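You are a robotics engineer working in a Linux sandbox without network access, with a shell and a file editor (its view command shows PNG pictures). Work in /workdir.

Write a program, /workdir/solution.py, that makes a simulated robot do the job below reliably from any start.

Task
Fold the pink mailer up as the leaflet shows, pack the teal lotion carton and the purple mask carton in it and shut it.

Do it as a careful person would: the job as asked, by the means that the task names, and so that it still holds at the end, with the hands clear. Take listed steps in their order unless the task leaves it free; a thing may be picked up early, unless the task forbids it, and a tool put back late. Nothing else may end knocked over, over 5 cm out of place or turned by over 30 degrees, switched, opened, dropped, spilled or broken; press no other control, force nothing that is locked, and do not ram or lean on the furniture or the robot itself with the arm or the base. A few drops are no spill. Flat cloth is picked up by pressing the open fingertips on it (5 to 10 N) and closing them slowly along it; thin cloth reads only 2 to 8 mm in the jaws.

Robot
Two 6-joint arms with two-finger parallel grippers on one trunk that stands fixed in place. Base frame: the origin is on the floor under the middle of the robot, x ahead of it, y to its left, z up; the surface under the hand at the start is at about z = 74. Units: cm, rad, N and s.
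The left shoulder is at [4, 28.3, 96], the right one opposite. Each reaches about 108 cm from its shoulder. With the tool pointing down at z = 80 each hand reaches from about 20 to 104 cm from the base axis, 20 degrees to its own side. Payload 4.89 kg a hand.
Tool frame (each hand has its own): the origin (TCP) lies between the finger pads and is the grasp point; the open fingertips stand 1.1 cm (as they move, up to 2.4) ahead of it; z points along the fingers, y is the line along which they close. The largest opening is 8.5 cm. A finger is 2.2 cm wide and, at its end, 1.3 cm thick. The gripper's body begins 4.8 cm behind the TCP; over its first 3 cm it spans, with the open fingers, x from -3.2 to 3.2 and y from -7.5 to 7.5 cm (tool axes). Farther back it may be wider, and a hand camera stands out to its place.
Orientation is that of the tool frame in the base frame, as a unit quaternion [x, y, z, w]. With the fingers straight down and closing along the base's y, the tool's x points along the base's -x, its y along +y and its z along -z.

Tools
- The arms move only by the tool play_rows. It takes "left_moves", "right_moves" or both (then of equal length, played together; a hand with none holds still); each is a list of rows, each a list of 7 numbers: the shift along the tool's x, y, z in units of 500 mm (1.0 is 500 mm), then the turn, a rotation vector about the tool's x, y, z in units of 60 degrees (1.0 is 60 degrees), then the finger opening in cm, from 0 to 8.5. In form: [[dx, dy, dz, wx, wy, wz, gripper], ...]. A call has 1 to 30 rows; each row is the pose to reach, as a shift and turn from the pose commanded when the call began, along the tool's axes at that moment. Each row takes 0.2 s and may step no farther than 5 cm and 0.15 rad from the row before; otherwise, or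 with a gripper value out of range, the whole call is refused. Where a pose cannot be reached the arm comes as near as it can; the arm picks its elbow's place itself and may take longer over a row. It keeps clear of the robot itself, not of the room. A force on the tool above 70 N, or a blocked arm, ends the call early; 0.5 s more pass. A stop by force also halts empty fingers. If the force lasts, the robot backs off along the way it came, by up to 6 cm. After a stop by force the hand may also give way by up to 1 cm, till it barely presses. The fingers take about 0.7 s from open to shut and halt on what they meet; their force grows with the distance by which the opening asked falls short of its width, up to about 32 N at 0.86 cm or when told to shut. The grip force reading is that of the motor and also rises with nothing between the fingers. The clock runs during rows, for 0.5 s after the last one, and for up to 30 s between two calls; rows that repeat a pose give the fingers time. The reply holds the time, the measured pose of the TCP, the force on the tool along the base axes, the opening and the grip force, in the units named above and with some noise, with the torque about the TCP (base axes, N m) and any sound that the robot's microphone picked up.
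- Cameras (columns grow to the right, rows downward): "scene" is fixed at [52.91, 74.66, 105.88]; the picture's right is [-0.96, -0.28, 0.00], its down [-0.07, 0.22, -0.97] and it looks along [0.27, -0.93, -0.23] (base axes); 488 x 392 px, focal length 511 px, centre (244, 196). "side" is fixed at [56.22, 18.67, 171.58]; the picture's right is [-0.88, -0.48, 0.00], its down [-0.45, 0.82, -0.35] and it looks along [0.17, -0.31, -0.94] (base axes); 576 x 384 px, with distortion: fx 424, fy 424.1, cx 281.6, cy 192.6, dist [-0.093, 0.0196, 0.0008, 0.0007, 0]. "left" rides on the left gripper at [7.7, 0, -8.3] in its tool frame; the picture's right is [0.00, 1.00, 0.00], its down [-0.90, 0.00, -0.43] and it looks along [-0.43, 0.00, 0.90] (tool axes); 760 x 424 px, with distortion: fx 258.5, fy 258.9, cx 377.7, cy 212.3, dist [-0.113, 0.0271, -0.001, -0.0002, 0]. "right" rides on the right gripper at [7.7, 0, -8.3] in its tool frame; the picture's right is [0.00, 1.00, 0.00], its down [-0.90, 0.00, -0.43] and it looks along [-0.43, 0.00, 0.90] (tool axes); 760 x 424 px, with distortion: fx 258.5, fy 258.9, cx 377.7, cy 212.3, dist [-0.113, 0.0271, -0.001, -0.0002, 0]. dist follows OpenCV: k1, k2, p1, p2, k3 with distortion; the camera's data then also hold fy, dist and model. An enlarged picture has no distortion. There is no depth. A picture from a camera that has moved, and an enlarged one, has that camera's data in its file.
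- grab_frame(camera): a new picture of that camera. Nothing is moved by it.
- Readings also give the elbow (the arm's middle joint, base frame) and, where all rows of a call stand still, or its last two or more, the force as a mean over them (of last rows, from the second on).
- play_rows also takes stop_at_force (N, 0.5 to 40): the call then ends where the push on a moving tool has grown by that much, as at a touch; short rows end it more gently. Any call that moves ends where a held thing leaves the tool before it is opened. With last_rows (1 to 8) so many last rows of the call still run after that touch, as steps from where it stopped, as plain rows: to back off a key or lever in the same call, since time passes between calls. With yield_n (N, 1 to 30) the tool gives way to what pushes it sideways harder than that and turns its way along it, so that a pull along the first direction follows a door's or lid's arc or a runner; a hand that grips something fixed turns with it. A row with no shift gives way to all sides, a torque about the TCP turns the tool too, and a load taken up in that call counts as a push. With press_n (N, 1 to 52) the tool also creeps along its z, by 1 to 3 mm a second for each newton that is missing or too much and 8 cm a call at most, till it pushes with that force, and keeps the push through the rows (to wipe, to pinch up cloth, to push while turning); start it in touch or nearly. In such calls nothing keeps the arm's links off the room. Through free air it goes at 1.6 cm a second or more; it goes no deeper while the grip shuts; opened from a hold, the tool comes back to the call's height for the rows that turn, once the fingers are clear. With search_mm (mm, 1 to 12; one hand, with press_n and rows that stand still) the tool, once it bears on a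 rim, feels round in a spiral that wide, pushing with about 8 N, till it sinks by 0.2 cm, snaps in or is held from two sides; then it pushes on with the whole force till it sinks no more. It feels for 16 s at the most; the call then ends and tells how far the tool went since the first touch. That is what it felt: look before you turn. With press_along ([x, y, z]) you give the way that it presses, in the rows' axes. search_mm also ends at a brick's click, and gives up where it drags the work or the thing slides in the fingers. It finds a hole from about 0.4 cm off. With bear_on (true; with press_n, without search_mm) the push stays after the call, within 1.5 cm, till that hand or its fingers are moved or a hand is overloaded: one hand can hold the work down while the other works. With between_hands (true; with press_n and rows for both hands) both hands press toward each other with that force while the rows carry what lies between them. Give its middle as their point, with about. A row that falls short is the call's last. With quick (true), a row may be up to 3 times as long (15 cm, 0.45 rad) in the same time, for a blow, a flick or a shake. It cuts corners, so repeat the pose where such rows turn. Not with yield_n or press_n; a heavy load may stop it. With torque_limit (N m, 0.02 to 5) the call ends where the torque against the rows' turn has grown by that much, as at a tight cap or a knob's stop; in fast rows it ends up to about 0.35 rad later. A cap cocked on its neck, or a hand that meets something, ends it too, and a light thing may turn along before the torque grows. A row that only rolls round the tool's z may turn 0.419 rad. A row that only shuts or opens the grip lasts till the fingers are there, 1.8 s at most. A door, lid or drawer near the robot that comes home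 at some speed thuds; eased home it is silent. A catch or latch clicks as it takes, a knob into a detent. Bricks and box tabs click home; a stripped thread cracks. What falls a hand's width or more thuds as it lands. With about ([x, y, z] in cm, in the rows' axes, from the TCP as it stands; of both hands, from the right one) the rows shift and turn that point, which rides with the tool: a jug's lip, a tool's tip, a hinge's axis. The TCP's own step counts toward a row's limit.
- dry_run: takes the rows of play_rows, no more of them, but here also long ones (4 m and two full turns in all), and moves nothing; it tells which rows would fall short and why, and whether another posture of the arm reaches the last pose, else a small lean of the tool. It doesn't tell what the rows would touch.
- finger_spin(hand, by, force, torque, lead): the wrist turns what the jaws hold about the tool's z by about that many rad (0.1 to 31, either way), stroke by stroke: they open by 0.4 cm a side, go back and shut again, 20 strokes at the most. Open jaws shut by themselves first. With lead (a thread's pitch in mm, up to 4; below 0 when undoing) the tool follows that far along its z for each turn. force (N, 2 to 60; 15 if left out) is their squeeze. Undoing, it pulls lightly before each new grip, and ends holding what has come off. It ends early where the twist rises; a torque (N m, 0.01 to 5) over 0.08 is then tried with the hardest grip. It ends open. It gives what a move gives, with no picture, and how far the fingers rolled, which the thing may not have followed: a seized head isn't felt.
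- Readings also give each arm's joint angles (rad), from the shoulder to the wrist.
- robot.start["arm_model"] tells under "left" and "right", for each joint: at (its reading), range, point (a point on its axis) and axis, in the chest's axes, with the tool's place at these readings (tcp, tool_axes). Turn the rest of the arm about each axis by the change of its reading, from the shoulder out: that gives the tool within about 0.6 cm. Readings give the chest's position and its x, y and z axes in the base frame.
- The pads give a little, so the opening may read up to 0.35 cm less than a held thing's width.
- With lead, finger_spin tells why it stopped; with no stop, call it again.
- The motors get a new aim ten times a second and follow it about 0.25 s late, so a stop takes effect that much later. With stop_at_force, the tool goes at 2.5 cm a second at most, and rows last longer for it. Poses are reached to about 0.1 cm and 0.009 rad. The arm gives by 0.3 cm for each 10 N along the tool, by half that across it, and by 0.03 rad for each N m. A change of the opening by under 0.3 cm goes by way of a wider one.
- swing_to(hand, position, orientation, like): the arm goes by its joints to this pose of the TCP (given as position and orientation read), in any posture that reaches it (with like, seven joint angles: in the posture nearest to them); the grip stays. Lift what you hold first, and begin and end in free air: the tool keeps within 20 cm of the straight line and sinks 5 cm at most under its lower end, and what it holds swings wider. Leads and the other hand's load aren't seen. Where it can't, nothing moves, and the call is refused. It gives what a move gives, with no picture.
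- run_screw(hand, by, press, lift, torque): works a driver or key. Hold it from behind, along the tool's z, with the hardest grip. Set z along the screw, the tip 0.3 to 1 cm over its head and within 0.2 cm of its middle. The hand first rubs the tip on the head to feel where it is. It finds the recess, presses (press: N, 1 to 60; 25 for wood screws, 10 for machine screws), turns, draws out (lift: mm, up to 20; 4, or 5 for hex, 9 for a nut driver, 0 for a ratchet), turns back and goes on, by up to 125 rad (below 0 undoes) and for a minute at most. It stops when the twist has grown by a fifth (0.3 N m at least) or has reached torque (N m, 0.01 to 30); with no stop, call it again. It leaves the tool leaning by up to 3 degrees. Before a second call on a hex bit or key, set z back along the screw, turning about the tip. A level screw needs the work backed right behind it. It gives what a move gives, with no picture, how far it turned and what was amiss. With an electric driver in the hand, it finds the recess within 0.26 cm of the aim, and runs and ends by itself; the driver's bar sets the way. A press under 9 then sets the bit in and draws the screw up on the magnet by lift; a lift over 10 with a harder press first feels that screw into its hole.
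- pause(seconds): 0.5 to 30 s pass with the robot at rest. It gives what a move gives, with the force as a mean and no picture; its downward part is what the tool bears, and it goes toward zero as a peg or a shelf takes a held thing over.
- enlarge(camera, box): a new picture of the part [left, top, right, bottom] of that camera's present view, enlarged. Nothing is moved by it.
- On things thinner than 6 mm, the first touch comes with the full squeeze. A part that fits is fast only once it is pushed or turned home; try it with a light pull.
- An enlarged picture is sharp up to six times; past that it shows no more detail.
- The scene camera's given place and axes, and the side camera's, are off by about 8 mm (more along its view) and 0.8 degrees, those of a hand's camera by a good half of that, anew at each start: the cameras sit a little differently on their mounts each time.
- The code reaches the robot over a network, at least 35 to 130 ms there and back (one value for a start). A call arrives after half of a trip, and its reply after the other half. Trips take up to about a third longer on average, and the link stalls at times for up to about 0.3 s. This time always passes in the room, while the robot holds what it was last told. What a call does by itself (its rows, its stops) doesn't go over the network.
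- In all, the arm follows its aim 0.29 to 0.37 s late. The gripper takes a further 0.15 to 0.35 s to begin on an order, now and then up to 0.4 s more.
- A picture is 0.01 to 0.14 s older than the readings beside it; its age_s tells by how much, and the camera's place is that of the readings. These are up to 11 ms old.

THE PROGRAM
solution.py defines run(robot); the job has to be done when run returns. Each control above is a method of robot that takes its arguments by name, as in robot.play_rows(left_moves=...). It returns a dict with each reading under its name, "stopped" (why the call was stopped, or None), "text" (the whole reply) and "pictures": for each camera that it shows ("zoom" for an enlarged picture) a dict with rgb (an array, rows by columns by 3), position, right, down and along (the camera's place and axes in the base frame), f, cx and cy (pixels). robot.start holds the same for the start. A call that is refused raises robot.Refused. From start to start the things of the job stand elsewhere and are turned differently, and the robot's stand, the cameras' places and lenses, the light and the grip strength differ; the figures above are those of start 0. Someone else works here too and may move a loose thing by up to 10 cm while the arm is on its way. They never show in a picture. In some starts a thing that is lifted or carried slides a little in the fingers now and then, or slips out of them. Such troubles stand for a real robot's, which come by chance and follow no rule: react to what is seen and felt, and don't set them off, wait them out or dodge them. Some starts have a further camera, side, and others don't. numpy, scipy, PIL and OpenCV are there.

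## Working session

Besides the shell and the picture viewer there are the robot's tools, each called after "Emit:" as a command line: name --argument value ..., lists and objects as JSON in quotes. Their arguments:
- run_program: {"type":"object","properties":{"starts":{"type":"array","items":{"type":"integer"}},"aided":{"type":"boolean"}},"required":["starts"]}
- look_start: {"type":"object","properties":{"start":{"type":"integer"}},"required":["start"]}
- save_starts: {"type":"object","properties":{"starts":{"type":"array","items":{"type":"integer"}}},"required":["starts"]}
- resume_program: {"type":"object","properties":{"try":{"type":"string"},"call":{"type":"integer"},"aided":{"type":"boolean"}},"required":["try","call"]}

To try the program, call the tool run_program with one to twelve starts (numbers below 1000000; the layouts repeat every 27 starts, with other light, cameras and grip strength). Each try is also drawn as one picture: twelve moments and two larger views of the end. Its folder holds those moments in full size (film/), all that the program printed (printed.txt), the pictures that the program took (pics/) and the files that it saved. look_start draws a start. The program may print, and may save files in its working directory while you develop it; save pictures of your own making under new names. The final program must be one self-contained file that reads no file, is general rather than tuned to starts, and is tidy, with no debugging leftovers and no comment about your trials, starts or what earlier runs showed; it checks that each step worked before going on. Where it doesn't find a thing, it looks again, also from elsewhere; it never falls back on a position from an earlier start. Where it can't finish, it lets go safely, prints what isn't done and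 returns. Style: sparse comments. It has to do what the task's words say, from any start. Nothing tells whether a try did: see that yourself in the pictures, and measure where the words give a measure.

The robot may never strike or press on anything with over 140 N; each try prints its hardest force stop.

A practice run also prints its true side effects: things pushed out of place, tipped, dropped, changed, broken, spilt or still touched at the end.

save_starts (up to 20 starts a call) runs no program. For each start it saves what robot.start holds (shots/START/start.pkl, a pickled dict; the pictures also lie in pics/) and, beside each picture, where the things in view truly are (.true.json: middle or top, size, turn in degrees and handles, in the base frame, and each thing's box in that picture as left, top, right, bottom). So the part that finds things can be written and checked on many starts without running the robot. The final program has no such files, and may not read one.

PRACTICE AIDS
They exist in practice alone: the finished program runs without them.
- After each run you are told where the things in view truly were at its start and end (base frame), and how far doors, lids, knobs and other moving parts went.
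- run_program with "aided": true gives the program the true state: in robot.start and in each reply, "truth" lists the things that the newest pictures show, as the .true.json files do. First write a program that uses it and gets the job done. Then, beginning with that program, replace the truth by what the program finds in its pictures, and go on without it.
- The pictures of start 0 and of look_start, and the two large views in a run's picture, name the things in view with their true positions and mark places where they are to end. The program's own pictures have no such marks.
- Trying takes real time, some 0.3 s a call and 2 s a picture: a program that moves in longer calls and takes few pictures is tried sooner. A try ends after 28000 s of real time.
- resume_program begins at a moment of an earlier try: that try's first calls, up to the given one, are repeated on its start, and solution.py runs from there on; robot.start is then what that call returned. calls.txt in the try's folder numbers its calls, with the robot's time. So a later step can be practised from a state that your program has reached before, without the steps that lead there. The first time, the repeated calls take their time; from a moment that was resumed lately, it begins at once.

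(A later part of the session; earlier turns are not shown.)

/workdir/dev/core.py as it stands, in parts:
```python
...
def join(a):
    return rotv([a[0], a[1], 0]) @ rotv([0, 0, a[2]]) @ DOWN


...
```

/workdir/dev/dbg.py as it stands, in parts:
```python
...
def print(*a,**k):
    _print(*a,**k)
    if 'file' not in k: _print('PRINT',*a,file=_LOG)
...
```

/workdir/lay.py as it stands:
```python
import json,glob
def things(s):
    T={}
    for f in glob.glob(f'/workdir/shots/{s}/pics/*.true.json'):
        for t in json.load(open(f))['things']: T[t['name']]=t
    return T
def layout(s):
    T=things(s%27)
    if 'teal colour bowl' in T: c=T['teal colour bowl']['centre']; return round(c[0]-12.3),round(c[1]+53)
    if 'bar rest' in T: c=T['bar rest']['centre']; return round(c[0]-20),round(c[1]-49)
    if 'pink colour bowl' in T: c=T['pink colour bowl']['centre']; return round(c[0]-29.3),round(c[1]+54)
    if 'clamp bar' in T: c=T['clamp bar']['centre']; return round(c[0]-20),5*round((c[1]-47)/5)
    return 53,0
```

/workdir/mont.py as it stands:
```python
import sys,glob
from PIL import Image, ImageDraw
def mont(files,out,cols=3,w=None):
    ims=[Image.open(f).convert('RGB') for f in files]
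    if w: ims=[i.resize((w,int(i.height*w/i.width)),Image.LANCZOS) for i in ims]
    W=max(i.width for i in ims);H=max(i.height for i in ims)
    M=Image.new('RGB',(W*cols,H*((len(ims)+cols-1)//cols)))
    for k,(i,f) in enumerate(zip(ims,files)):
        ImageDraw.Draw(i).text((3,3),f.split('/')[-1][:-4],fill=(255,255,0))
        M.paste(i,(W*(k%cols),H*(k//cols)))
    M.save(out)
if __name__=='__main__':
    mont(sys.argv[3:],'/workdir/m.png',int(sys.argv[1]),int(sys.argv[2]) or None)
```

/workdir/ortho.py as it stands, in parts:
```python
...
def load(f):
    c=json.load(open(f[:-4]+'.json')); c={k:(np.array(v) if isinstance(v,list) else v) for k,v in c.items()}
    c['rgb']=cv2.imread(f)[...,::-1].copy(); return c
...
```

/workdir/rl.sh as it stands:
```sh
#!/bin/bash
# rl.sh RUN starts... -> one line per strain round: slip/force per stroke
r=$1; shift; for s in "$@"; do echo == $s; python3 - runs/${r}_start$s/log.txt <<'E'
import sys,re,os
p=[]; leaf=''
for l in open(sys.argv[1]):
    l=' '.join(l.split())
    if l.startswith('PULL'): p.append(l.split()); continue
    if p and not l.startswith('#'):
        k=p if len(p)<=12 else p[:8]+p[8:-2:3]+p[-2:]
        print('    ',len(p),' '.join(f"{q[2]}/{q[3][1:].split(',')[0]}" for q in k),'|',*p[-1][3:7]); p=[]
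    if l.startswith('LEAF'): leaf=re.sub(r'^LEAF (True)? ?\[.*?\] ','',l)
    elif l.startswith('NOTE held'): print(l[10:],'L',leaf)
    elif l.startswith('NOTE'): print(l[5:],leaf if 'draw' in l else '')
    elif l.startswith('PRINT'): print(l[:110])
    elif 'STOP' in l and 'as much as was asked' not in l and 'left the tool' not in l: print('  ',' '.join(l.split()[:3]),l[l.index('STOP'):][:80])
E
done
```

View /workdir/m.png

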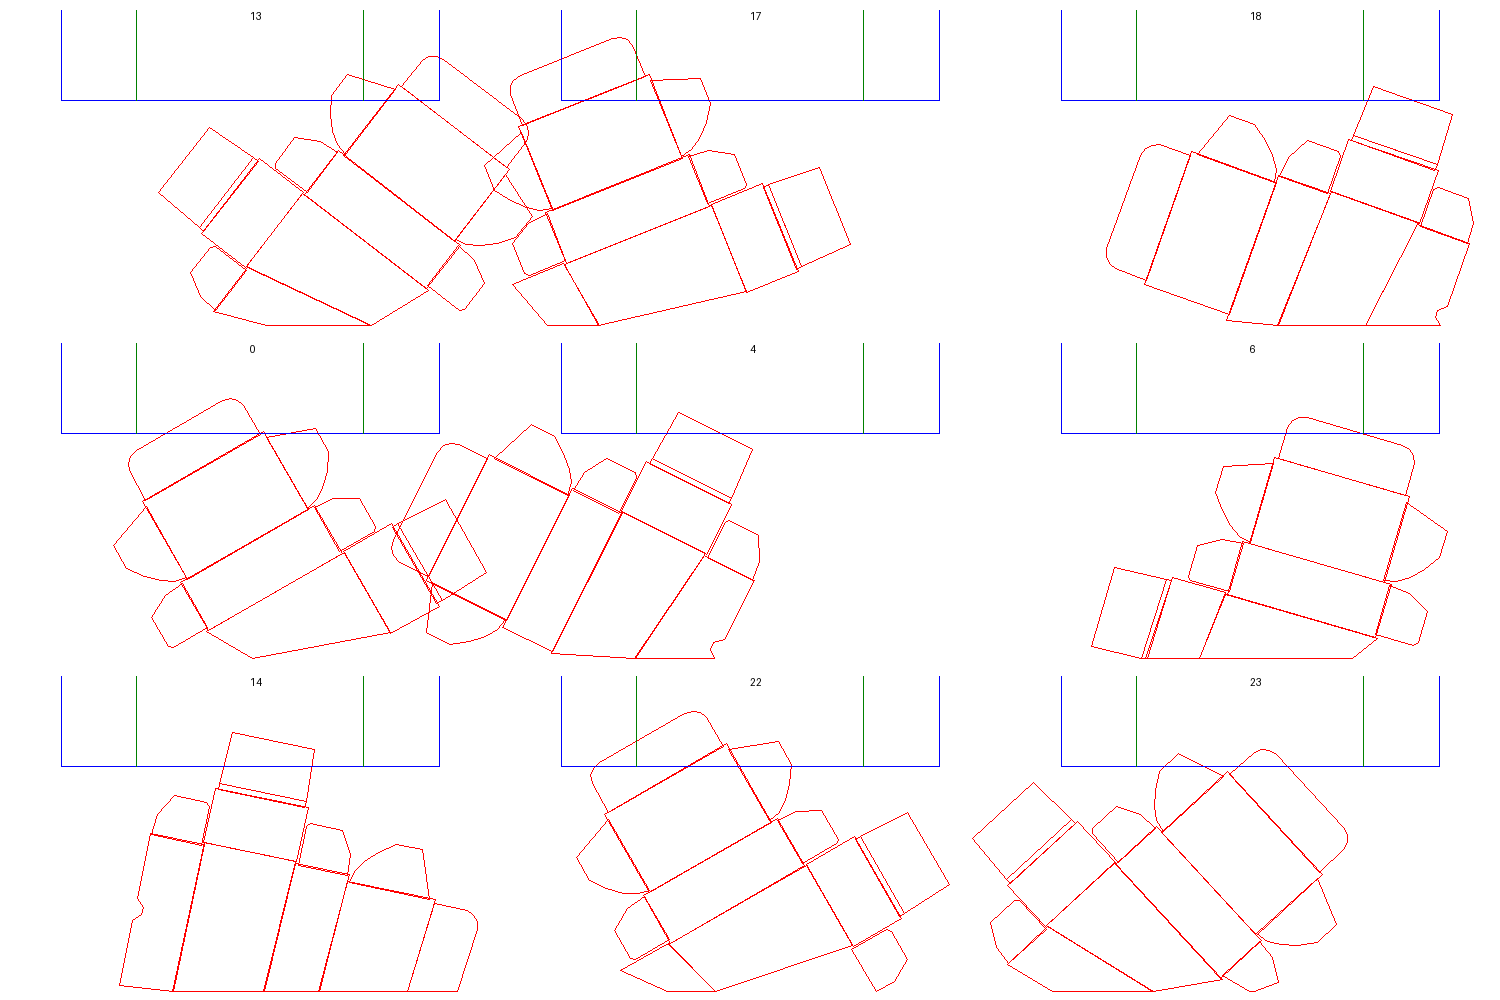

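```bash
cd /workdir && grep -v '^   TRUE' runs/066_start49/log.txt | grep -E 'SEE|LEAF|NOTE|PRINT' | cut -c1-150 | sed -n '4,32p'; echo; grep -E '^   TRUE' runs/066_start49/log.txt | tail -4 | cut -c1-120
```

```text
  SEE purple True q[0.83] [84.35 -26.65] 87.1 TRUE [84.5, -27.2, 74.9] 88.0
  SEE True n2 q[0.84] 0.1s [85.61 -4.08] -64.0  
  LEAF True [0.95] [105.31 -4.37] -92.7  [-6.4  6.4]
  SEE purple True q[0.91] [79.71 -29.86] -0.9 TRUE [79.1, -30.0, 74.9] 0.0
  NOTE draw front 23.5 [0. 0.]
  SEE True n2 q[0.62] 0.1s [86.30 -5.21] -62.6  
  SEE True n2 q[0.09, 0.76] 0.3s [71.05 -4.41] -58.5  
  LEAF True [0.99] [90.76 -2.49] -87.2  [-6.   6.3]
  NOTE draw front 9.5 [ 0.14 -0.23]
  SEE False n2 q[0.49, 0.49] 0.3s [71.05 -4.41] -58.5  
  SEE True n2 q[0.08, 0.76] 0.3s [65.19 -4.12] -54.9  
  LEAF True [0.98] [84.87 -0.59] -83.3  [-5.6  6.2]
  NOTE draw front 3.7 [ 0.14 -0.23]
  SEE False n2 q[0.33, 0.47] 0.2s [65.19 -4.12] -54.9  
  SEE True n2 q[0.1, 0.78] 0.4s [69.63 -2.81] -59.1  
  LEAF True [0.98] [89.99 -0.43] -87.4  [-5.4  5.7]
  NOTE draw front 8.1 [ 0.14 -0.23]
  SEE False n2 q[0.12, 0.5] 0.4s [69.63 -2.81] -59.1  
  SEE True n2 q[0.03, 0.79] 0.3s [64.56 -2.67] -56.1  
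  LEAF True [0.99] [85.08 1.02] -83.5  [-5.   5.4]
  NOTE draw front 3.0 [ 0.14 -0.23]
  SEE False n2 q[0.27, 0.49] 0.4s [64.56 -2.67] -56.1  
  SEE False n2 q[0.1, 0.13] 0.4s [52.28 -2.67] -56.1  
  SEE False n6 q[0.05, 0.42] 1.1s [52.28 -2.67] -56.1  
PRINT free the blank from the leaflet: the mailer is not found in the shape expected
  SEE False n2 q[0.05, 0.09] 0.4s [52.28 -2.67] -56.1  
  SEE False n6 q[0.06, 0.13] 0.7s [52.28 -2.67] -56.1  
  SEE False n2 q[0.01, 0.11] 0.4s [52.28 -2.67] -56.1  
  SEE False n6 q[0.0, 0.11] 1.1s [52.28 -2.67] -56.1  

   TRUE [84.7, 2.3, 74.2] -58 t1 L=1 T=-2 lfe=1 lbe=1 ro=-1
   TRUE [85.6, 3.7, 74.3] -60 t1 L=1 T=-2 lfe=1 lbe=1 ro=-1
   TRUE [85.7, 3.4, 74.3] -60 t1 L=1 T=-2 lfe=1 lbe=1 ro=-1
   TRUE [85.9, 3.1, 74.3] -59 t1 L=1 T=-2 lfe=1 lbe=1 ro=-1
```

```bash
cd /workdir && sed -n 1,215p dev/job.py
```

```text
SURVEY = [((22, 62, 37), (-90, 10, 0)), ((22, 76, 34), (0, 0, 90)), ((22, 76, 34), (0, 0, -90))]
SECOND_SURVEY = [((36, 60, 40), (-90, 15, 0)), ((13, 64, 41), (-90, 15, 0)), ((34, 72, 37), (0, 0, 90))]
PRESS_POINTS = [(18.5, 0), (-18.5, 0), (12, 0), (-12, 0), (0, -8.5), (6, -8.5), (-6, -8.5), (0, 23.5),
                (5, 18.5), (-5, 18.5), (0, 13), (6, 8), (-6, 8), (6, 0), (-6, 0)]
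MIDDLE = (0, 4.5, 0)
HANDLES = {'front': 6, 'left inner': 2.5, 'right inner': 2.5}
BOARD_POSES = [(0, 0, 1), (0, 23, 2.6), (22, 0, 1.4), (40, 0, 1.6)]
FREE = {'x': 9, 'y': 9, 'yaw': 20}
ROLLED = {'outer': 90, 'top': 84, 'inner': 96, 'front ear': 90, 'back ear': 90}
LIDS = [{'lid': a, 'flap': b} for a, b in ((90, 88), (0, 45), (30, 50), (58, 65), (0, 0), (25, 0), (55, 0))]


def flap_crease(lid):
    return vec(5.3 - 9.96 * sin(lid), 6.22 + 9.96 * cos(lid))


def on_wall(frame, out, up, tilt, grip=SHUT):
    """Pose with the jaws astride a wall that stands at this tilt on the frame's x axis."""
    return (*tip(frame.at(0, -out, up), frame.tool(-90, 90 - tilt, 90))[:2], grip)


def on_board(leaflet, along, height, lean, twist=0., grip=SHUT):
    """Pose with the fingertips against the leaflet's board."""
    board, slope = place_of(leaflet), LEAFLET.slope
    normal = board.dir(0, -sin(slope), cos(slope))
    point = board.at(along, height * cos(slope), .4 + height * sin(slope))
    return against(point, normal, rotv(normal * np.radians(-twist)) @ board.tool(-90, lean), grip)


def within_reach(side, p):
    return np.hypot(p[0] - 4, p[1] + 28.3 * side) < 91


def on_side(side, angles):
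    return {f'{HAND[side]} {part}': angle for part, angle in angles.items()}


def looseness(state):
    """How far each entry of the mailer's state may be from what is expected."""
    spread = dict(FREE)
    for wall in ('front', 'back'):
        if state.get(wall):
            spread[wall] = 8
            spread.update({f'{h} {wall} ear': 12 for h in HANDS if not state.get(h + ' outer')})
    if state.get('back'):
        spread.update({part: 12 if abs(state.get(part, 0)) > 20 else 2 for part in ('lid', 'flap', 'left wing', 'right wing')})
    spread.update({h + ' outer': 4 for h in HANDS if state.get(h + ' outer')})
    spread.update({h + ' inner': 10 for h in HANDS if state.get(h + ' inner') and not state.get(h + ' outer')})
    return spread


def near(a, b, distance, angle):
    return np.linalg.norm((a.origin - b.origin)[:2]) < distance and abs(wrap(a.yaw - b.yaw)) < angle


class Job:
    def __init__(self, robot):
        self.robot, self.arms = robot, Arms(robot)
        self.cameras = {h: Camera() for h in HANDS}
        self.top, self.cartons, self.strength, self.speed, self.seen = 74., {}, 56, np.zeros(3), 0.
        self.spot = self.mailer = self.leaflet = self.taken = self.grasp = None

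    # Looking

    def look(self, *hands):
        return [View(self.robot.grab_frame(camera=h)['pictures'][h], self.cameras[h]) for h in hands or HANDS]

    def tour(self, stops):
        views, floor = [], Place([0, 0, self.top])
        for point, lean in stops:
            self.arms.both(*([tip(floor.on(side).at(*point), floor.on(side).tool(*lean))] for side in HAND), step=4.5, settle=2)
            views += self.look()
        return views

    def survey(self):
        """Find the blank, calibrate both hand cameras on its outline, then find the rest."""
        anywhere = {'x': 78, 'y': 0, 'z': self.top, 'yaw': 0}
        for stops in (SURVEY, SECOND_SURVEY, SURVEY):
            views = self.tour(stops)
            for camera in self.cameras.values():
                camera.mount = np.zeros(6)
            guess = search(MAILER, views, anywhere, np.arange(52, 102, 2.5), np.arange(-40, 41, 2.5), np.arange(0, 360, 10))
            self.mailer, quality = fit(MAILER, views, guess, FREE, calibrate=True)
            self.edge = table_edge(views, self.top)
            if quality > .65 and self.edge:
                break
        else:
            raise Trouble('the flat mailer or the table edge is not found')
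        self.see_leaflet(views)
        self.home = self.leaflet and dict(self.leaflet)
        known = Plan.cover(MAILER, self.mailer)
        for carton in (TEAL, PURPLE):
            self.cartons[carton] = anywhere
            self.find_carton(carton, views)
            known |= Plan.cover(carton, self.cartons[carton])
        self.clutter = Plan.clutter(views, self.top, known) & (Plan.x > self.edge + 1)
        blocked = Plan.y[self.clutter & (Plan.x < self.edge + 28) & (Plan.distance(known) > 4)]
        right, left = blocked[blocked < -15].max(initial=-75), blocked[blocked > 15].min(initial=75)
        centre = np.clip(0, right + 41, left - 41) if left - right > 82 else (left + right) / 2
        self.spot = Place([self.edge + 7.6, centre, self.top], -90)
        self.reversed = Place([max(self.edge + 12.5, 72.5), centre, self.top], 90)

    def see_leaflet(self, views):
        guess = self.leaflet or {'x': self.edge + 43, 'y': 0, 'z': self.top, 'yaw': -90}
        xs, ys = (np.arange(-r, r + 1, 1.5) for r in ((12, 12) if self.leaflet else (19.5, 42)))
        guess = search(LEAFLET, views, guess, guess['x'] + xs, guess['y'] + ys, guess['yaw'] + np.arange(-45, 46, 5))
        found, quality = fit(LEAFLET, views, guess, FREE)
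        if quality > .5:
            self.leaflet = found
        return quality > .5

    def see_carton(self, carton, views, radius):
        state = self.cartons[carton]
        for wide in (False, True):
            if wide:
                xs, ys = (np.arange(max(state[k] - radius, a), min(state[k] + radius, b), 1.5) for k, a, b in (('x', 50, 112), ('y', -62, 62)))
                state = search(carton, views, state, xs, ys, np.arange(0, 180, 15))
            found, quality = fit(carton, views, state, FREE, reaches=(9, 6, 4, 3, 3))
            if quality > .45 and agreement(carton, views, found) > 9:
                self.cartons[carton] = found
                return True
        return False

    def find_carton(self, carton, views):
        if not (self.see_carton(carton, views, 70) or any(self.see_carton(carton, self.tour(s), 70) for s in (SECOND_SURVEY, SURVEY))):
            raise Trouble(f'the {carton.name} is not found')

    def see_mailer(self, views, options=({},), radius=14, good=.55):
        """Fit each set of crease angles and keep the one that the pictures bear out, the first if in doubt."""
        for wide in (False, True):
            fits = []
            for option in options:
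                guess = {**self.mailer, **option}
                if wide:
                    steps = np.arange(-radius, radius + 1, 2.)
                    guess = search(MAILER, views, guess, guess['x'] + steps, guess['y'] + steps, guess['yaw'] + np.arange(-48, 49, 6))
                state, quality = fit(MAILER, views, guess, looseness(guess))
                fits.append((agreement(MAILER, views, state) + 4 * (not fits), quality, state))
            _, quality, state = max(fits, key=lambda f: f[0])
            if quality > good:
                self.mailer, self.seen = state, self.arms.last['time']
                return True
        return False

    def locate(self, *options):
        """Stand by and find the mailer; from elsewhere if that fails."""
        self.stand_by()
        self.views = self.look()
        if not self.see_mailer(self.views, options or ({},)):
            self.views = self.tour(SECOND_SURVEY)
            self.stand_by()
            if not self.see_mailer(self.views, options or ({},), 24):
                raise Trouble('the mailer is not found in the shape expected')
        return place_of(self.mailer)

    def confirm(self, *hands):
        """The mailer's place once it is held; it must not have been moved since the last look."""
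        before = place_of(self.mailer)
        if not self.see_mailer(self.look(*hands)):
            return before
        if not near(before, place_of(self.mailer), 1.6, 6):
            raise Trouble('the mailer has moved')
        return place_of(self.mailer)

    def glance(self, side, *options):
        """Look with one hand while the other holds on."""
        self.stand_by(side)
        if not self.see_mailer(self.look(HAND[side]), options):
            raise Trouble('the mailer is not seen')

    # Common moves

    def stand_by(self, *sides):
        frames = [self.spot.on(side) for side in sides or HAND]
        self.arms.rest({HAND[f.side]: [tip(f.at(25, -8, 22), f.tool(-20, 25))] for f in frames})

    def retreat(self):
        """Put back what was taken, let go and back both hands out along their fingers, then up."""
        arms = self.arms
        if self.taken and arms.opening(self.taken[0]) > 2.5:
            hand, pose = self.taken
            rise = max(self.top + 11 - arms.aim[hand][0][2], 0)
            arms.move({hand: [shifted(arms.aim[hand], rise * UP), shifted(pose, 10 * UP), shifted(pose, 1.5 * UP)]}, step=2)
            arms.touch(hand, pose)
        self.taken = None
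        for hand in sorted(HANDS, key=lambda h: -arms.aim[h][0][2]):
            p, R = arms.pose(hand)
            arms.aim[hand] = p, R, arms.aim[hand][2]
            if .1 < arms.opening(hand) < 6:
                arms.move({hand: [(p, R, max(arms.opening(hand) + 1, 2.5))]}, settle=2)
            out = backed(arms.aim[hand], 7)
            arms.move({hand: [out, shifted(out, UP * np.clip(self.top + 26 - out[0][2], 0, 16))]}, step=2)

    def persist(self, what, step, done, tries=3):
        for _ in range(tries):
            try:
                step()
            except Trouble as trouble:
                print(f'{what}: {trouble}')
                self.retreat()
            if done():
                return
        raise Defeat(f'could not {what}')

    # Cartons

    def grasps(self, carton, state, leans):
        for lean in leans:
            for yaw in sorted((wrap(state['yaw']), wrap(state['yaw'] + 180)), key=abs):
                for side in sorted(HAND, key=lambda s: s * state['y']):
                    if abs(yaw) < 125:
                        yield HAND[side], yaw, lean
```

```bash
cd /workdir && for d in runs/05[4-9]_start1[37] runs/06[0-6]_start1[37] runs/066_start40; do [ -f $d/log.txt ] || continue; python3 - $d <<'E'
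import sys,re
t=0;o=[];m=None
for l in open(sys.argv[1]+'/log.txt'):
    g=re.match(r'#\d+ t(\d+)',l)
    if g:t=int(g[1])
    g=re.match(r'\s+SEE True n\d.*?s \[(\S+) (\S+)\] (\S+)',l)
    if g:m=float(g[3])
    g=re.match(r'\s+LEAF True \[.*?\] \[(\S+) (\S+)\] (\S+) +\[ *(\S+) +(\S+) *\]',l)
    if g:o.append(f't{t}:{float(g[4]):.0f}/{float(g[5]):.1f}|{(float(g[3])-m+180)%360-180:.0f}')
print(sys.argv[1][5:],' '.join(o)[:330])
E
done; grep -E "PULL|NOTE|PRINT" runs/057_start13/log.txt | cut -c1-130 | head -24; ./rl.sh 066 13 17 | cut -c1-210
```

```text
  NOTE draw front 23.0 323
  NOTE draw front 11.0 313
  NOTE draw front -0.2 309
  NOTE pinch front [53.68  8.46 74.12] 219 left catch 16.2 5.3
  NOTE seat [ 1.71 -1.81  7.83] [55.75  8.46 76.71] 53.4,-140 F80
  NOTE stop 16.2 16.2 [ 70.21 -11.95  78.46] [-0.63  0.77  0.  ]
  NOTE touched -0.4
  NOTE wanted 31.200000000000003
  NOTE released 52.0,-141 F58
  NOTE ironed [-0.68  1.91 14.91] 51.7,-141 
  NOTE after 51.6,-141 
== 13
draw front 16.1 [0. 0.] [97.28 9.89] -89.9 [16.9 5.1]
draw front -0.1 [ 0.01 -0. ] [82.67 5.44] -102.0 [16.8 5.2]
PRINT free the blank from the leaflet: the card is not between the fingers
draw front 5.0 [-0.02 -0.01] [88.02 2.05] -101.4 [16.9 5.5]
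PRINT free the blank from the leaflet: something lies on the blank
draw front 5.3 [ 0.05 -0.04] [88.01 2.06] -101.5 [16.9 5.6]
draw front -2.2 [ 0.05 -0.04] [80.68 2.11] -102.5 [16.9 5.7]
left t 141 [56. -5.] [ 5.4 -0.1] skew 32 [-5.9 24.7] str 56 L [84.89 1.67] -103.0 [16.9 6. ]
regrip 
creep 
     7 0:0.3/17 0:0.6/30 0:0.8/34 0:0.9/40 0:1.1/38 0:1.4/42 0:2.7/28 | P28,-27,-2,7 g2.23 M-0.4 A-1
left t 198 [59. 1.] [-1.3 -0.1] skew 31 [-6.1 25.1] str 40 L [83.94 3.43] -104.4 [17. 5.6]
creep 
     10 0:0.3/17 0:0.7/29 0:0.8/34 0:1.4/29 0:1.7/27 0:1.8/29 0:2.1/30 0:2.2/30 0:2.4/30 0:2.5/30 | P30,-28,0,11 g0.37 M-0.2 A-1
left t 345 [56. 3.] [ 2.9 -0. ] skew 33 [-6. 25.4] str 30 L [84.25 7.07] -103.1 [16.9 5.2]
regrip 
creep 
== 17
draw front 13.1 [0. 0.] [95.18 -0.40] -102.6 [-14.5 7.7]
draw front -2.7 [0.04 0.02] [82.62 2.49] -89.8 [-14.4 7.7]
right t 104 [61. 17.] [-4.8 -0.1] skew -21 [ 3.6 24.2] str 56 L [86.49 3.86] -89.2 [-14.4 7.7]
regrip 
creep 
     12 0:0.2/20 0:0.3/35 0:0.4/41 0:0.4/49 0:0.4/55 0:0.6/55 0:0.8/55 0:1.0/55 0:1.1/57 0:1.3/56 0:1.4/55 0:1.6/56 | P56,-53,2,16 g0.33 M-0.6 A-2
right t 261 [61. 11.] [ 0.8 -0.1] skew -22 [ 3.9 25.4] str 56 L [85.94 3.73] -90.1 [-14.1 6.5]
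creep 
     12 0:0.2/19 0:0.4/34 0:0.3/42 0:0.4/48 0:0.5/53 0:0.7/57 0:1.0/54 0:1.2/57 0:1.6/53 0:2.0/54 0:2.5/53 0:3.0/52 | P52,-47,-1,18 g0.32 M-0.3 A2
right t 413 [58. 10.] [-1.1 -0. ] skew -23 [ 4.6 27.6] str 56 L [85.52 1.92] -90.0 [-14. 4.2]
regrip 
creep Traceback (most recent call last):
  File "<stdin>", line 9, in <module>
TypeError: unsupported operand type(s) for -: 'float' and 'NoneType'
Traceback (most recent call last):
  File "<stdin>", line 9, in <module>
TypeError: unsupported operand type(s) for -: 'float' and 'NoneType'
Traceback (most recent call last):
  File "<stdin>", line 9, in <module>
TypeError: unsupported operand type(s) for -: 'float' and 'NoneType'
Traceback (most recent call last):
  File "<stdin>", line 9, in <module>
TypeError: unsupported operand type(s) for -: 'float' and 'NoneType'
Traceback (most recent call last):
  File "<stdin>", line 9, in <module>
TypeError: unsupported operand type(s) for -: 'float' and 'NoneType'
Traceback (most recent call last):
  File "<stdin>", line 9, in <module>
TypeError: unsupported operand type(s) for -: 'float' and 'NoneType'
Traceback (most recent call last):
  File "<stdin>", line 9, in <module>
TypeError: unsupported operand type(s) for -: 'float' and 'NoneType'
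Traceback (most recent call last):
  File "<stdin>", line 9, in <module>
TypeError: unsupported operand type(s) for -: 'float' and 'NoneType'
Traceback (most recent call last):
  File "<stdin>", line 9, in <module>
TypeError: unsupported operand type(s) for -: 'float' and 'NoneType'
Traceback (most recent call last):
  File "<stdin>", line 9, in <module>
TypeError: unsupported operand type(s) for -: 'float' and 'NoneType'
Traceback (most recent call last):
  File "<stdin>", line 9, in <module>
TypeError: unsupported operand type(s) for -: 'float' and 'NoneType'
Traceback (most recent call last):
  File "<stdin>", line 9, in <module>
TypeError: unsupported operand type(s) for -: 'float' and 'NoneType'
Traceback (most recent call last):
  File "<stdin>", line 9, in <module>
TypeError: unsupported operand type(s) for -: 'float' and 'NoneType'
Traceback (most recent call last):
  File "<stdin>", line 9, in <module>
TypeError: unsupported operand type(s) for -: 'float' and 'NoneType'
Traceback (most recent call last):
  File "<stdin>", line 9, in <module>
TypeError: unsupported operand type(s) for -: 'float' and 'NoneType'
Traceback (most recent call last):
  File "<stdin>", line 9, in <module>
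TypeError: unsupported operand type(s) for -: 'float' and 'NoneType'
Traceback (most recent call last):
  File "<stdin>", line 9, in <module>
TypeError: unsupported operand type(s) for -: 'float' and 'NoneType'
Traceback (most recent call last):
  File "<stdin>", line 9, in <module>
TypeError: unsupported operand type(s) for -: 'float' and 'NoneType'
Traceback (most recent call last):
  File "<stdin>", line 9, in <module>
TypeError: unsupported operand type(s) for -: 'float' and 'NoneType'
Traceback (most recent call last):
  File "<stdin>", line 9, in <module>
TypeError: unsupported operand type(s) for -: 'float' and 'NoneType'
Traceback (most recent call last):
  File "<stdin>", line 9, in <module>
TypeError: unsupported operand type(s) for -: 'float' and 'NoneType'
Traceback (most recent call last):
  File "<stdin>", line 9, in <module>
TypeError: unsupported operand type(s) for -: 'float' and 'NoneType'
Traceback (most recent call last):
  File "<stdin>", line 9, in <module>
TypeError: unsupported operand type(s) for -: 'float' and 'NoneType'
Traceback (most recent call last):
  File "<stdin>", line 9, in <module>
TypeError: unsupported operand type(s) for -: 'float' and 'NoneType'
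Traceback (most recent call last):
  File "<stdin>", line 9, in <module>
TypeError: unsupported operand type(s) for -: 'float' and 'NoneType'
```

```bash
cd /workdir && cat > ser.py <<'E'
import sys,re
for d in sys.argv[1:]:
    t=0;o=[];m=0
    for l in open(d+'/log.txt'):
        g=re.match(r'#\d+ t(\d+)',l)
        if g:t=int(g[1])
        g=re.match(r'\s+SEE True n\d.*?s \[(\S+) (\S+)\] (\S+)',l)
        if g:m=float(g[3])
        g=re.match(r'\s+LEAF True \[.*?\] \[(\S+) (\S+)\] (\S+) +\[ *(\S+) +(\S+) *\]',l)
        if g and t:o.append(f't{t}:{float(g[4]):.0f}/{float(g[5]):.1f}|{(float(g[3])-m+180)%360-180:.0f}')
    print(d[5:],' '.join(o)[:300])
E
python3 ser.py runs/06[0-5]_start1[37] runs/066_start40 2>&1 | tail -14; sed -n '/NOTE wanted/,/NOTE released/p' runs/057_start13/log.txt | grep '^#' | awk 'NR%2==1' | cut -c1-170 | head -14
```

```text
060_start13 t14:15/5.1|-90 t36:15/5.4|36 t52:15/5.4|35 t69:15/5.5|34 t93:15/5.9|33 t131:15/5.9|32 t173:15/5.8|32 t287:15/5.1|34 t389:15/5.1|34 t530:15/4.4|36 t669:15/4.6|34 t802:15/4.2|33 t863:18/4.1|21 t873:19/2.9|22 t897:17/3.4|24 t912:16/3.9|23 t926:16/4.1|18 t948:17/4.9|10
060_start17 t13:-13/7.7|-103 t37:-13/7.7|-21 t52:-12/7.7|-22 t76:-13/7.7|-22 t213:-13/6.8|-21 t350:-13/5.4|-20 t398:-16/4.9|-21 t426:-16/4.5|-22 t450:-16/4.2|-22 t465:-16/4.3|-22 t489:-16/4.2|-21 t626:-16/3.0|-21
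061_start13 t14:15/5.1|-90 t43:15/4.7|37 t64:15/5.4|35 t80:15/5.5|34 t103:15/5.9|33 t152:15/5.7|31 t232:15/5.8|31 t291:15/5.8|30 t370:15/5.8|29 t428:15/5.8|28 t513:15/5.8|26 t630:15/5.7|25 t639:15/5.6|25 t652:15/5.7|24
061_start17 t13:-13/7.8|-103 t41:-13/7.6|-21 t62:-13/7.6|-21 t82:-13/7.6|-21 t101:-13/7.7|-21 t120:-13/7.6|-21 t122:-13/7.7|-21
062_start13 t14:17/5.1|-90 t39:17/5.2|36 t55:17/5.3|35 t79:17/5.8|34 t130:17/5.9|30 t170:17/6.1|27 t226:17/6.1|23 t285:17/6.1|21 t341:17/6.5|18 t397:18/6.4|16
062_start17 t13:-14/7.8|-103 t41:-14/7.6|-21 t61:-14/7.7|-21 t80:-14/7.7|-22 t104:-14/7.7|-22 t161:-14/7.3|-21 t214:-14/7.0|-21 t279:-14/6.7|-21 t292:-14/6.5|-20 t351:-14/6.1|-18 t408:-16/2.7|-11
063_start13 t14:17/5.1|-90 t37:17/5.2|36 t53:17/5.3|36 t82:17/5.7|34 t98:17/5.4|34 t121:17/5.6|32 t135:17/5.6|32 t161:17/5.9|30 t174:17/5.6|30 t216:17/6.4|23 t218:17/6.4|23 t235:17/5.9|24
063_start17 t13:-14/7.8|-103 t39:-14/7.7|-21 t60:-14/7.6|-21 t78:-14/7.7|-21 t101:-14/7.7|-22 t116:-14/7.6|-22 t128:-14/7.7|-21 t143:-14/7.6|-22 t156:-14/7.7|-21 t171:-14/7.6|-22 t173:-14/7.6|-22 t188:-15/7.8|-21
065_start13 t14:17/5.1|-90 t39:17/5.2|36 t55:17/5.2|36 t83:17/5.3|34 t99:17/5.8|33 t133:17/5.9|30 t281:17/6.1|19
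065_start17 t13:-14/7.8|-103 t40:-14/7.7|-21 t61:-15/7.7|-21 t79:-14/7.7|-21 t102:-14/7.7|-21 t128:-14/7.6|-21 t278:-14/6.6|-19
066_start40 t12:17/5.2|-90 t37:17/5.3|35 t53:17/5.4|35 t79:17/5.7|34 t99:17/5.7|33 t115:17/5.7|33 t132:17/5.7|32 t158:17/5.9|32 t231:17/5.9|30 t385:17/5.5|30
#40 t85 _pull:1575 l[55.5  8.7 77.2] lF[ 8. -9.  1.]g0.33 rF[-6.  6.  4.]g0.01 | [52.8, 0.2, 74.3] -140 t1 F=96 B=2 L=-1 T=1 lfe=1   
#42 t90 _pull:1575 l[54.9  9.4 77.3] lF[ 16. -19.   0.]g0.48 rF[-15.  15.   7.]g0.01 | [52.4, 0.8, 74.4] -139 t1 F=93 B=1 T=1   
#44 t95 _pull:1575 l[54.8  9.6 77.4] lF[ 19. -23.   0.]g0.57 rF[-18.  19.   8.]g0.01 | [52.3, 0.9, 74.4] -139 t1 F=91 B=1 T=1   
#46 t100 _pull:1575 l[54.7  9.7 77.4] lF[ 19. -23.   0.]g0.58 rF[-19.  19.   9.]g0.01 | [52.3, 1.0, 74.4] -139 t1 F=91 B=1 T=1 lfe=-1   
#48 t106 _pull:1575 l[54.7  9.8 77.4] lF[ 19. -23.   0.]g0.58 rF[-19.  20.   9.]g0.01 | [52.2, 1.1, 74.4] -139 t1 F=91 B=1 T=1 lfe=-1   
#50 t117 _pull:1575 l[54.6 10.  77.4] lF[ 20. -23.   0.]g0.65 rF[-20.  19.  10.]g0.01 | [52.2, 1.2, 74.4] -139 t1 F=90 B=1 T=1   
#52 t136 _pull:1575 l[54.3 10.  77.4] lF[ 20. -24.   0.]g0.47 rF[-20.  20.  11.]g0.01 | [52.0, 1.3, 74.6] -138 t2 F=92 B=2 T=1 lfe=1   
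#54 t169 _pull:1575 l[54.1 10.4 77.4] lF[ 20. -23.   0.]g0.35 rF[-21.  21.  12.]g0.01 | [51.7, 1.5, 74.6] -137 t2 F=93 B=2 T=1 lfe=3   
#56 t202 _pull:1575 l[53.8 10.8 77.3] lF[ 20. -23.   0.]g0.39 rF[-21.  20.  13.]g0.01 | [51.4, 1.7, 74.5] -136 t2 F=94 B=2 T=1 lfe=4   
#58 t234 _pull:1575 l[53.4 11.3 77.3] lF[ 20. -23.   0.]g0.33 rF[-22.  18.  13.]g0.01 | [51.0, 2.0, 74.6] -135 t2 F=94 B=2 T=1 lfe=5   
#60 t252 _pull:1575 l[53.  11.8 77.3] lF[ 20. -23.   0.]g0.38 rF[-21.  17.  14.]g0.01 | [50.7, 2.3, 74.6] -134 t2 F=94 B=2 T=1 lfe=6   
#62 t262 _pull:1575 l[52.8 12.1 77.2] lF[ 20. -22.   1.]g0.36 rF[-21.  16.  13.]g0.01 | [50.5, 2.6, 74.5] -133 t1 F=95 B=2 T=1 lfe=7   
#64 t280 _pull:1575 l[48.6 16.9 76.8] lF[ 1. -0.  1.]g0.28 rF[-0. -0.  0.]g0.01 | [45.0, 7.9, 74.2] -141 t0 F=99 B=2 L=-2 T=1   
#67 t286 _pull:1588 l[55.6  8.3 76.9] r[ 75.6 -19.4  78.3] lF[ 1.  1. -0.]g0.31 rF[ 1. -0. -1.]g0.01 | [52.3, -0.9, 74.1] -139 t0 F=100 lfe=2   
```

```bash
cd /workdir && ls shots/4 shots/4/pics runs/066_start4 runs/066_start4/film | head -50; python3 - <<'E'
import json,glob
from lay import things
import pickle; L=pickle.load(open('leaflets.pkl','rb'))
for s in (4,14,18):
    print(s,L[s],{k:(v['centre'],[round(q) for q in v.get('size',[])]) for k,v in things(s).items() if 'pink mailer ' not in k})
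E
```

```text
runs/066_start4:
calls.txt
film
film.png
job0.pkl
job1.pkl
log.txt
pics
printed.txt
solution.py

runs/066_start4/film:
00_0s.png
01_27s.png
02_54s.png
03_76s.png
04_120s.png
05_151s.png
06_180s.png
07_222s.png
08_258s.png
09_309s.png
10_361s.png
11_421s.png

shots/4:
pics
start.pkl

shots/4/pics:
000_left.json
000_left.png
000_left.true.json
000_right.json
000_right.png
000_right.true.json
000_scene.json
000_scene.png
000_scene.true.json
000_side.json
000_side.png
000_side.true.json
4 {'x': 92.76558909015955, 'y': -15.606303457444266, 'z': 74, 'yaw': -88.2620654859225} {'pink mailer': ([73.4, -2.7, 74.2], [18, 10, 0]), 'teal lotion carton': ([73.1, 35.2, 74.9], [9, 5, 2]), 'purple mask carton': ([79.9, -31.2, 74.9], [11, 3, 2]), 'clamp bar': ([73.0, 44.8, 75.4], [23, 1, 1])}
14 {'x': 98.87540083232818, 'y': 12.335497668396746, 'z': 74, 'yaw': -98.3314632145099} {'pink mailer': ([81.1, 16.7, 74.2], [18, 10, 0]), 'teal lotion carton': ([88.4, 36.0, 74.9], [9, 5, 2]), 'purple mask carton': ([98.8, -16.2, 74.9], [11, 3, 2]), 'clamp bar': ([83.0, 59.8, 75.4], [23, 1, 1])}
18 {'x': 99.41853950581395, 'y': -2.974547938059586, 'z': 74, 'yaw': -87.36661410362368} {'pink mailer': ([79.7, -14.8, 74.3], [18, 10, 0]), 'teal lotion carton': ([72.8, 18.6, 74.9], [9, 5, 2]), 'purple mask carton': ([70.1, -33.6, 74.9], [11, 3, 2]), 'teal colour bowl': ([65.3, -48.0, 76.6], [14, 10, 5]), 'pink colour bowl': ([82.3, -49.0, 76.6], [14, 10, 5])}
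```

```bash
cd /workdir && cat dev/core.py
```

```text
import itertools
import re

import cv2
import numpy as np
from scipy.spatial.transform import Rotation as Rot

HANDS = ('left', 'right')
HAND = {-1: 'left', 1: 'right'}
UP = np.array([0., 0., 1.])
DOWN = np.diag([-1., 1., -1.])
SHUT, OPEN = 0., 8.5
CARD = .24


class Trouble(Exception):
    """A step went wrong and may be tried again."""


class Defeat(Exception):
    """A step has run out of tries."""


def vec(*v):
    return np.array(v, float)


def unit(v):
    return np.asarray(v, float) / np.linalg.norm(v)


def sin(deg):
    return np.sin(np.radians(deg))


def cos(deg):
    return np.cos(np.radians(deg))


def wrap(deg):
    return (deg + 180) % 360 - 180


def rotv(v):
    return cv2.Rodrigues(np.asarray(v, float))[0]


def rz(deg):
    return rotv([0, 0, np.radians(deg)])


def turn_between(a, b):
    return Rot.from_matrix(a.T @ b).as_rotvec()


def split(R):
    """Tool orientation as a lean vector and a roll from straight down."""
    axis = np.cross(UP, -R[:, 2])
    size = np.linalg.norm(axis)
    lean = axis / size * np.arctan2(size, -R[2, 2]) if size > 1e-9 else np.zeros(3)
    Z = rotv(-lean) @ R @ DOWN
    return np.r_[lean[:2], np.arctan2(Z[1, 0], Z[0, 0])]


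def join(a):
    return rotv([a[0], a[1], 0]) @ rotv([0, 0, a[2]]) @ DOWN


def tip_length(grip):
    return np.sqrt(5.7 ** 2 - max(grip / 2 - .68, 0) ** 2) - 3.31


def tip(point, R, grip=SHUT):
    """Pose that puts the middle of the fingertips at the point."""
    return point - R[:, 2] * tip_length(grip), R, grip


def against(point, normal, R, grip=SHUT):
    """Pose in which the fingertips just touch the face with this outward normal."""
    x, y, z = np.abs(normal @ R)
    return tip(point + normal * (1.1 * x + grip / 2 * y + max(.75 * y, 1.3 * y - .6 * z)), R, grip)


def shifted(pose, by):
    return pose[0] + by, pose[1], pose[2]


def backed(pose, by):
    return shifted(pose, -by * pose[1][:, 2])


def swung(pose, pivot, axis, deg):
    R = rotv(axis * np.radians(deg))
    return pivot + R @ (pose[0] - pivot), R @ pose[1], pose[2]


def as_row(start, pose):
    shift, turn = (pose[0] - start[0]) @ start[1] / 50, turn_between(start[1], pose[1]) / np.radians(60)
    return [float(v) for v in (*shift, *turn, np.clip(pose[2], SHUT, OPEN))]


class Place:
    """Frame on the table: x to the right (mirrored for side -1), y ahead, z up."""

    def __init__(self, origin, yaw=-90., side=1):
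        self.origin, self.yaw, self.side = np.asarray(origin, float), yaw, side
        self.axes = rz(yaw) @ np.diag([side, 1., 1.])

    def on(self, side):
        return Place(self.origin, self.yaw, side)

    def at(self, *p):
        return self.origin + self.axes @ vec(*p)

    def dir(self, *v):
        return self.axes @ vec(*v)

    def local(self, p):
        return (np.asarray(p) - self.origin) @ self.axes

    def tool(self, toward=0., lean=0., roll=0.):
        """Tool leaning toward an azimuth; at roll 0 its camera is on the near side, at 90 toward +x."""
        axis = np.cross(UP, self.dir(cos(toward), sin(toward), 0))
        return rotv(axis * np.radians(lean)) @ rz(self.yaw + 90 + self.side * roll) @ DOWN


class Arms:
    def __init__(self, robot):
        self.robot, self.last = robot, robot.start
        self.aim = {}
        for h in HANDS:
            grip = self.opening(h)
            self.aim[h] = (*self.pose(h), min(grip, OPEN) if grip > .45 else SHUT)

    def pose(self, h):
        return vec(*self.last[h + '_position']), Rot.from_quat(self.last[h + '_orientation']).as_matrix()

    def opening(self, h):
        return self.last[h + '_opening']

    def fingertips(self, h):
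        p, R, grip = self.aim[h]
        return p + R[:, 2] * tip_length(grip)

    def force(self, h):
        return vec(*self.last.get(h + '_mean force', self.last[h + '_ft_force']))

    def rows(self, ways, step, turn):
        now = {h: self.aim[h] for h in ways}
        rows = {h: [] for h in ways}
        for k in range(max(map(len, ways.values()))):
            goal = {h: w[min(k, len(w) - 1)] for h, w in ways.items()}
            ends = {h: (split(now[h][1]), split(goal[h][1])) for h in ways}
            n = max(max(np.linalg.norm(goal[h][0] - now[h][0]) / step, np.linalg.norm(b - a) * 1.15 / turn)
                    for h, (a, b) in ends.items())
            n = max(1, int(np.ceil(n - 1e-6)))
            for h, (a, b) in ends.items():
                (p, _, g), (q, _, e) = now[h], goal[h]
                rows[h] += [(p + (q - p) * t, join(a + (b - a) * t), g + (e - g) * t) for t in np.arange(1, n + 1) / n]
            now = goal
        return rows

    def move(self, ways, step=3.5, turn=.14, settle=0, carrying=False, **options):
        """Play waypoints (position, orientation, opening) per hand; returns why it stopped, if it did."""
        rows = {h: r + r[-1:] * settle for h, r in self.rows(ways, step, turn).items()}
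        while any(rows.values()):
            moves = {h + '_moves': [as_row(self.aim[h], pose) for pose in r[:30]] for h, r in rows.items()}
            self.last = reply = self.robot.play_rows(**moves, **options)
            stopped, played = reply['stopped'], max(map(len, moves.values()))
            if stopped:
                row = re.search(r'row (\d+)', stopped)
                played = min(played, int(row.group(1))) if row else played
            elif any('out of reach' in key for key in reply):
                stopped = 'out of reach'
            for h, r in rows.items():
                goal = r[played - 1]
                self.aim[h] = (*self.pose(h), goal[2]) if stopped or 'press_n' in options else goal
            if stopped and (carrying or 'left the tool' not in stopped):
                return stopped
            if stopped:
                rows = self.rows({h: r[played - 1:] for h, r in rows.items()}, step * 1.01, turn * 1.01)
            else:
                rows = {h: r[played:] for h, r in rows.items()}

    def rest(self, ways, **options):
        """End in free air, where the measured pose is the commanded one; a press leaves the two apart."""
        self.run(ways, settle=2, **options)
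        for h in ways:
            self.aim[h] = (*self.pose(h), self.aim[h][2])

    def run(self, ways, **options):
        stopped = self.move(ways, **options)
        if stopped:
            raise Trouble(f'a move was stopped: {stopped}')

    def go(self, h, *way, **options):
        self.run({h: way}, **options)

    def both(self, left, right, **options):
        self.run({'left': left, 'right': right}, **options)

    def touch(self, h, *way, newtons=3, step=.35):
        return bool(self.move({h: way}, step=step, stop_at_force=newtons))

    def ease(self, h, *way, short=0.):
        """Move slowly through what should be free air, up to this distance from the end."""
        if self.touch(h, *way, newtons=5, step=1) and np.linalg.norm(self.aim[h][0] - way[-1][0]) > short:
            raise Trouble(f'the {h} hand met something unexpected')

    def reaches(self, h, *way):
        rows = self.rows({h: way}, 60, .8)[h]
        try:
            return 'every row is in reach' in self.robot.dry_run(**{h + '_moves': [as_row(self.aim[h], r) for r in rows]})['text']
        except self.robot.Refused:
            return False

    def grip(self, h, opening):
        self.go(h, (*self.aim[h][:2], opening), settle=1)
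        return self.opening(h)

    def shift(self, h, by, **options):
        return self.go(h, shifted(self.aim[h], by), **options)

    def wait(self, seconds):
        self.last = self.robot.pause(seconds=seconds)

    def bear(self, h, newtons):
        """Press straight down and keep pressing."""
        along = [float(v) for v in -UP @ self.aim[h][1]]
        self.go(h, self.aim[h], settle=6, press_n=newtons, press_along=along, bear_on=True)
```

```bash
cd /workdir && python3 mont.py 3 560 runs/066_start4/film/07_222s.png runs/066_start14/film/10_*.png runs/066_start18/film/05_*.png shots/4/pics/000_side.png shots/14/pics/000_left.png shots/18/pics/000_left.png; ls runs/066_start14/film
```

```text
00_0s.png
01_29s.png
02_48s.png
03_77s.png
04_101s.png
05_116s.png
06_146s.png
07_168s.png
08_204s.png
09_247s.png
10_279s.png
11_335s.png
```

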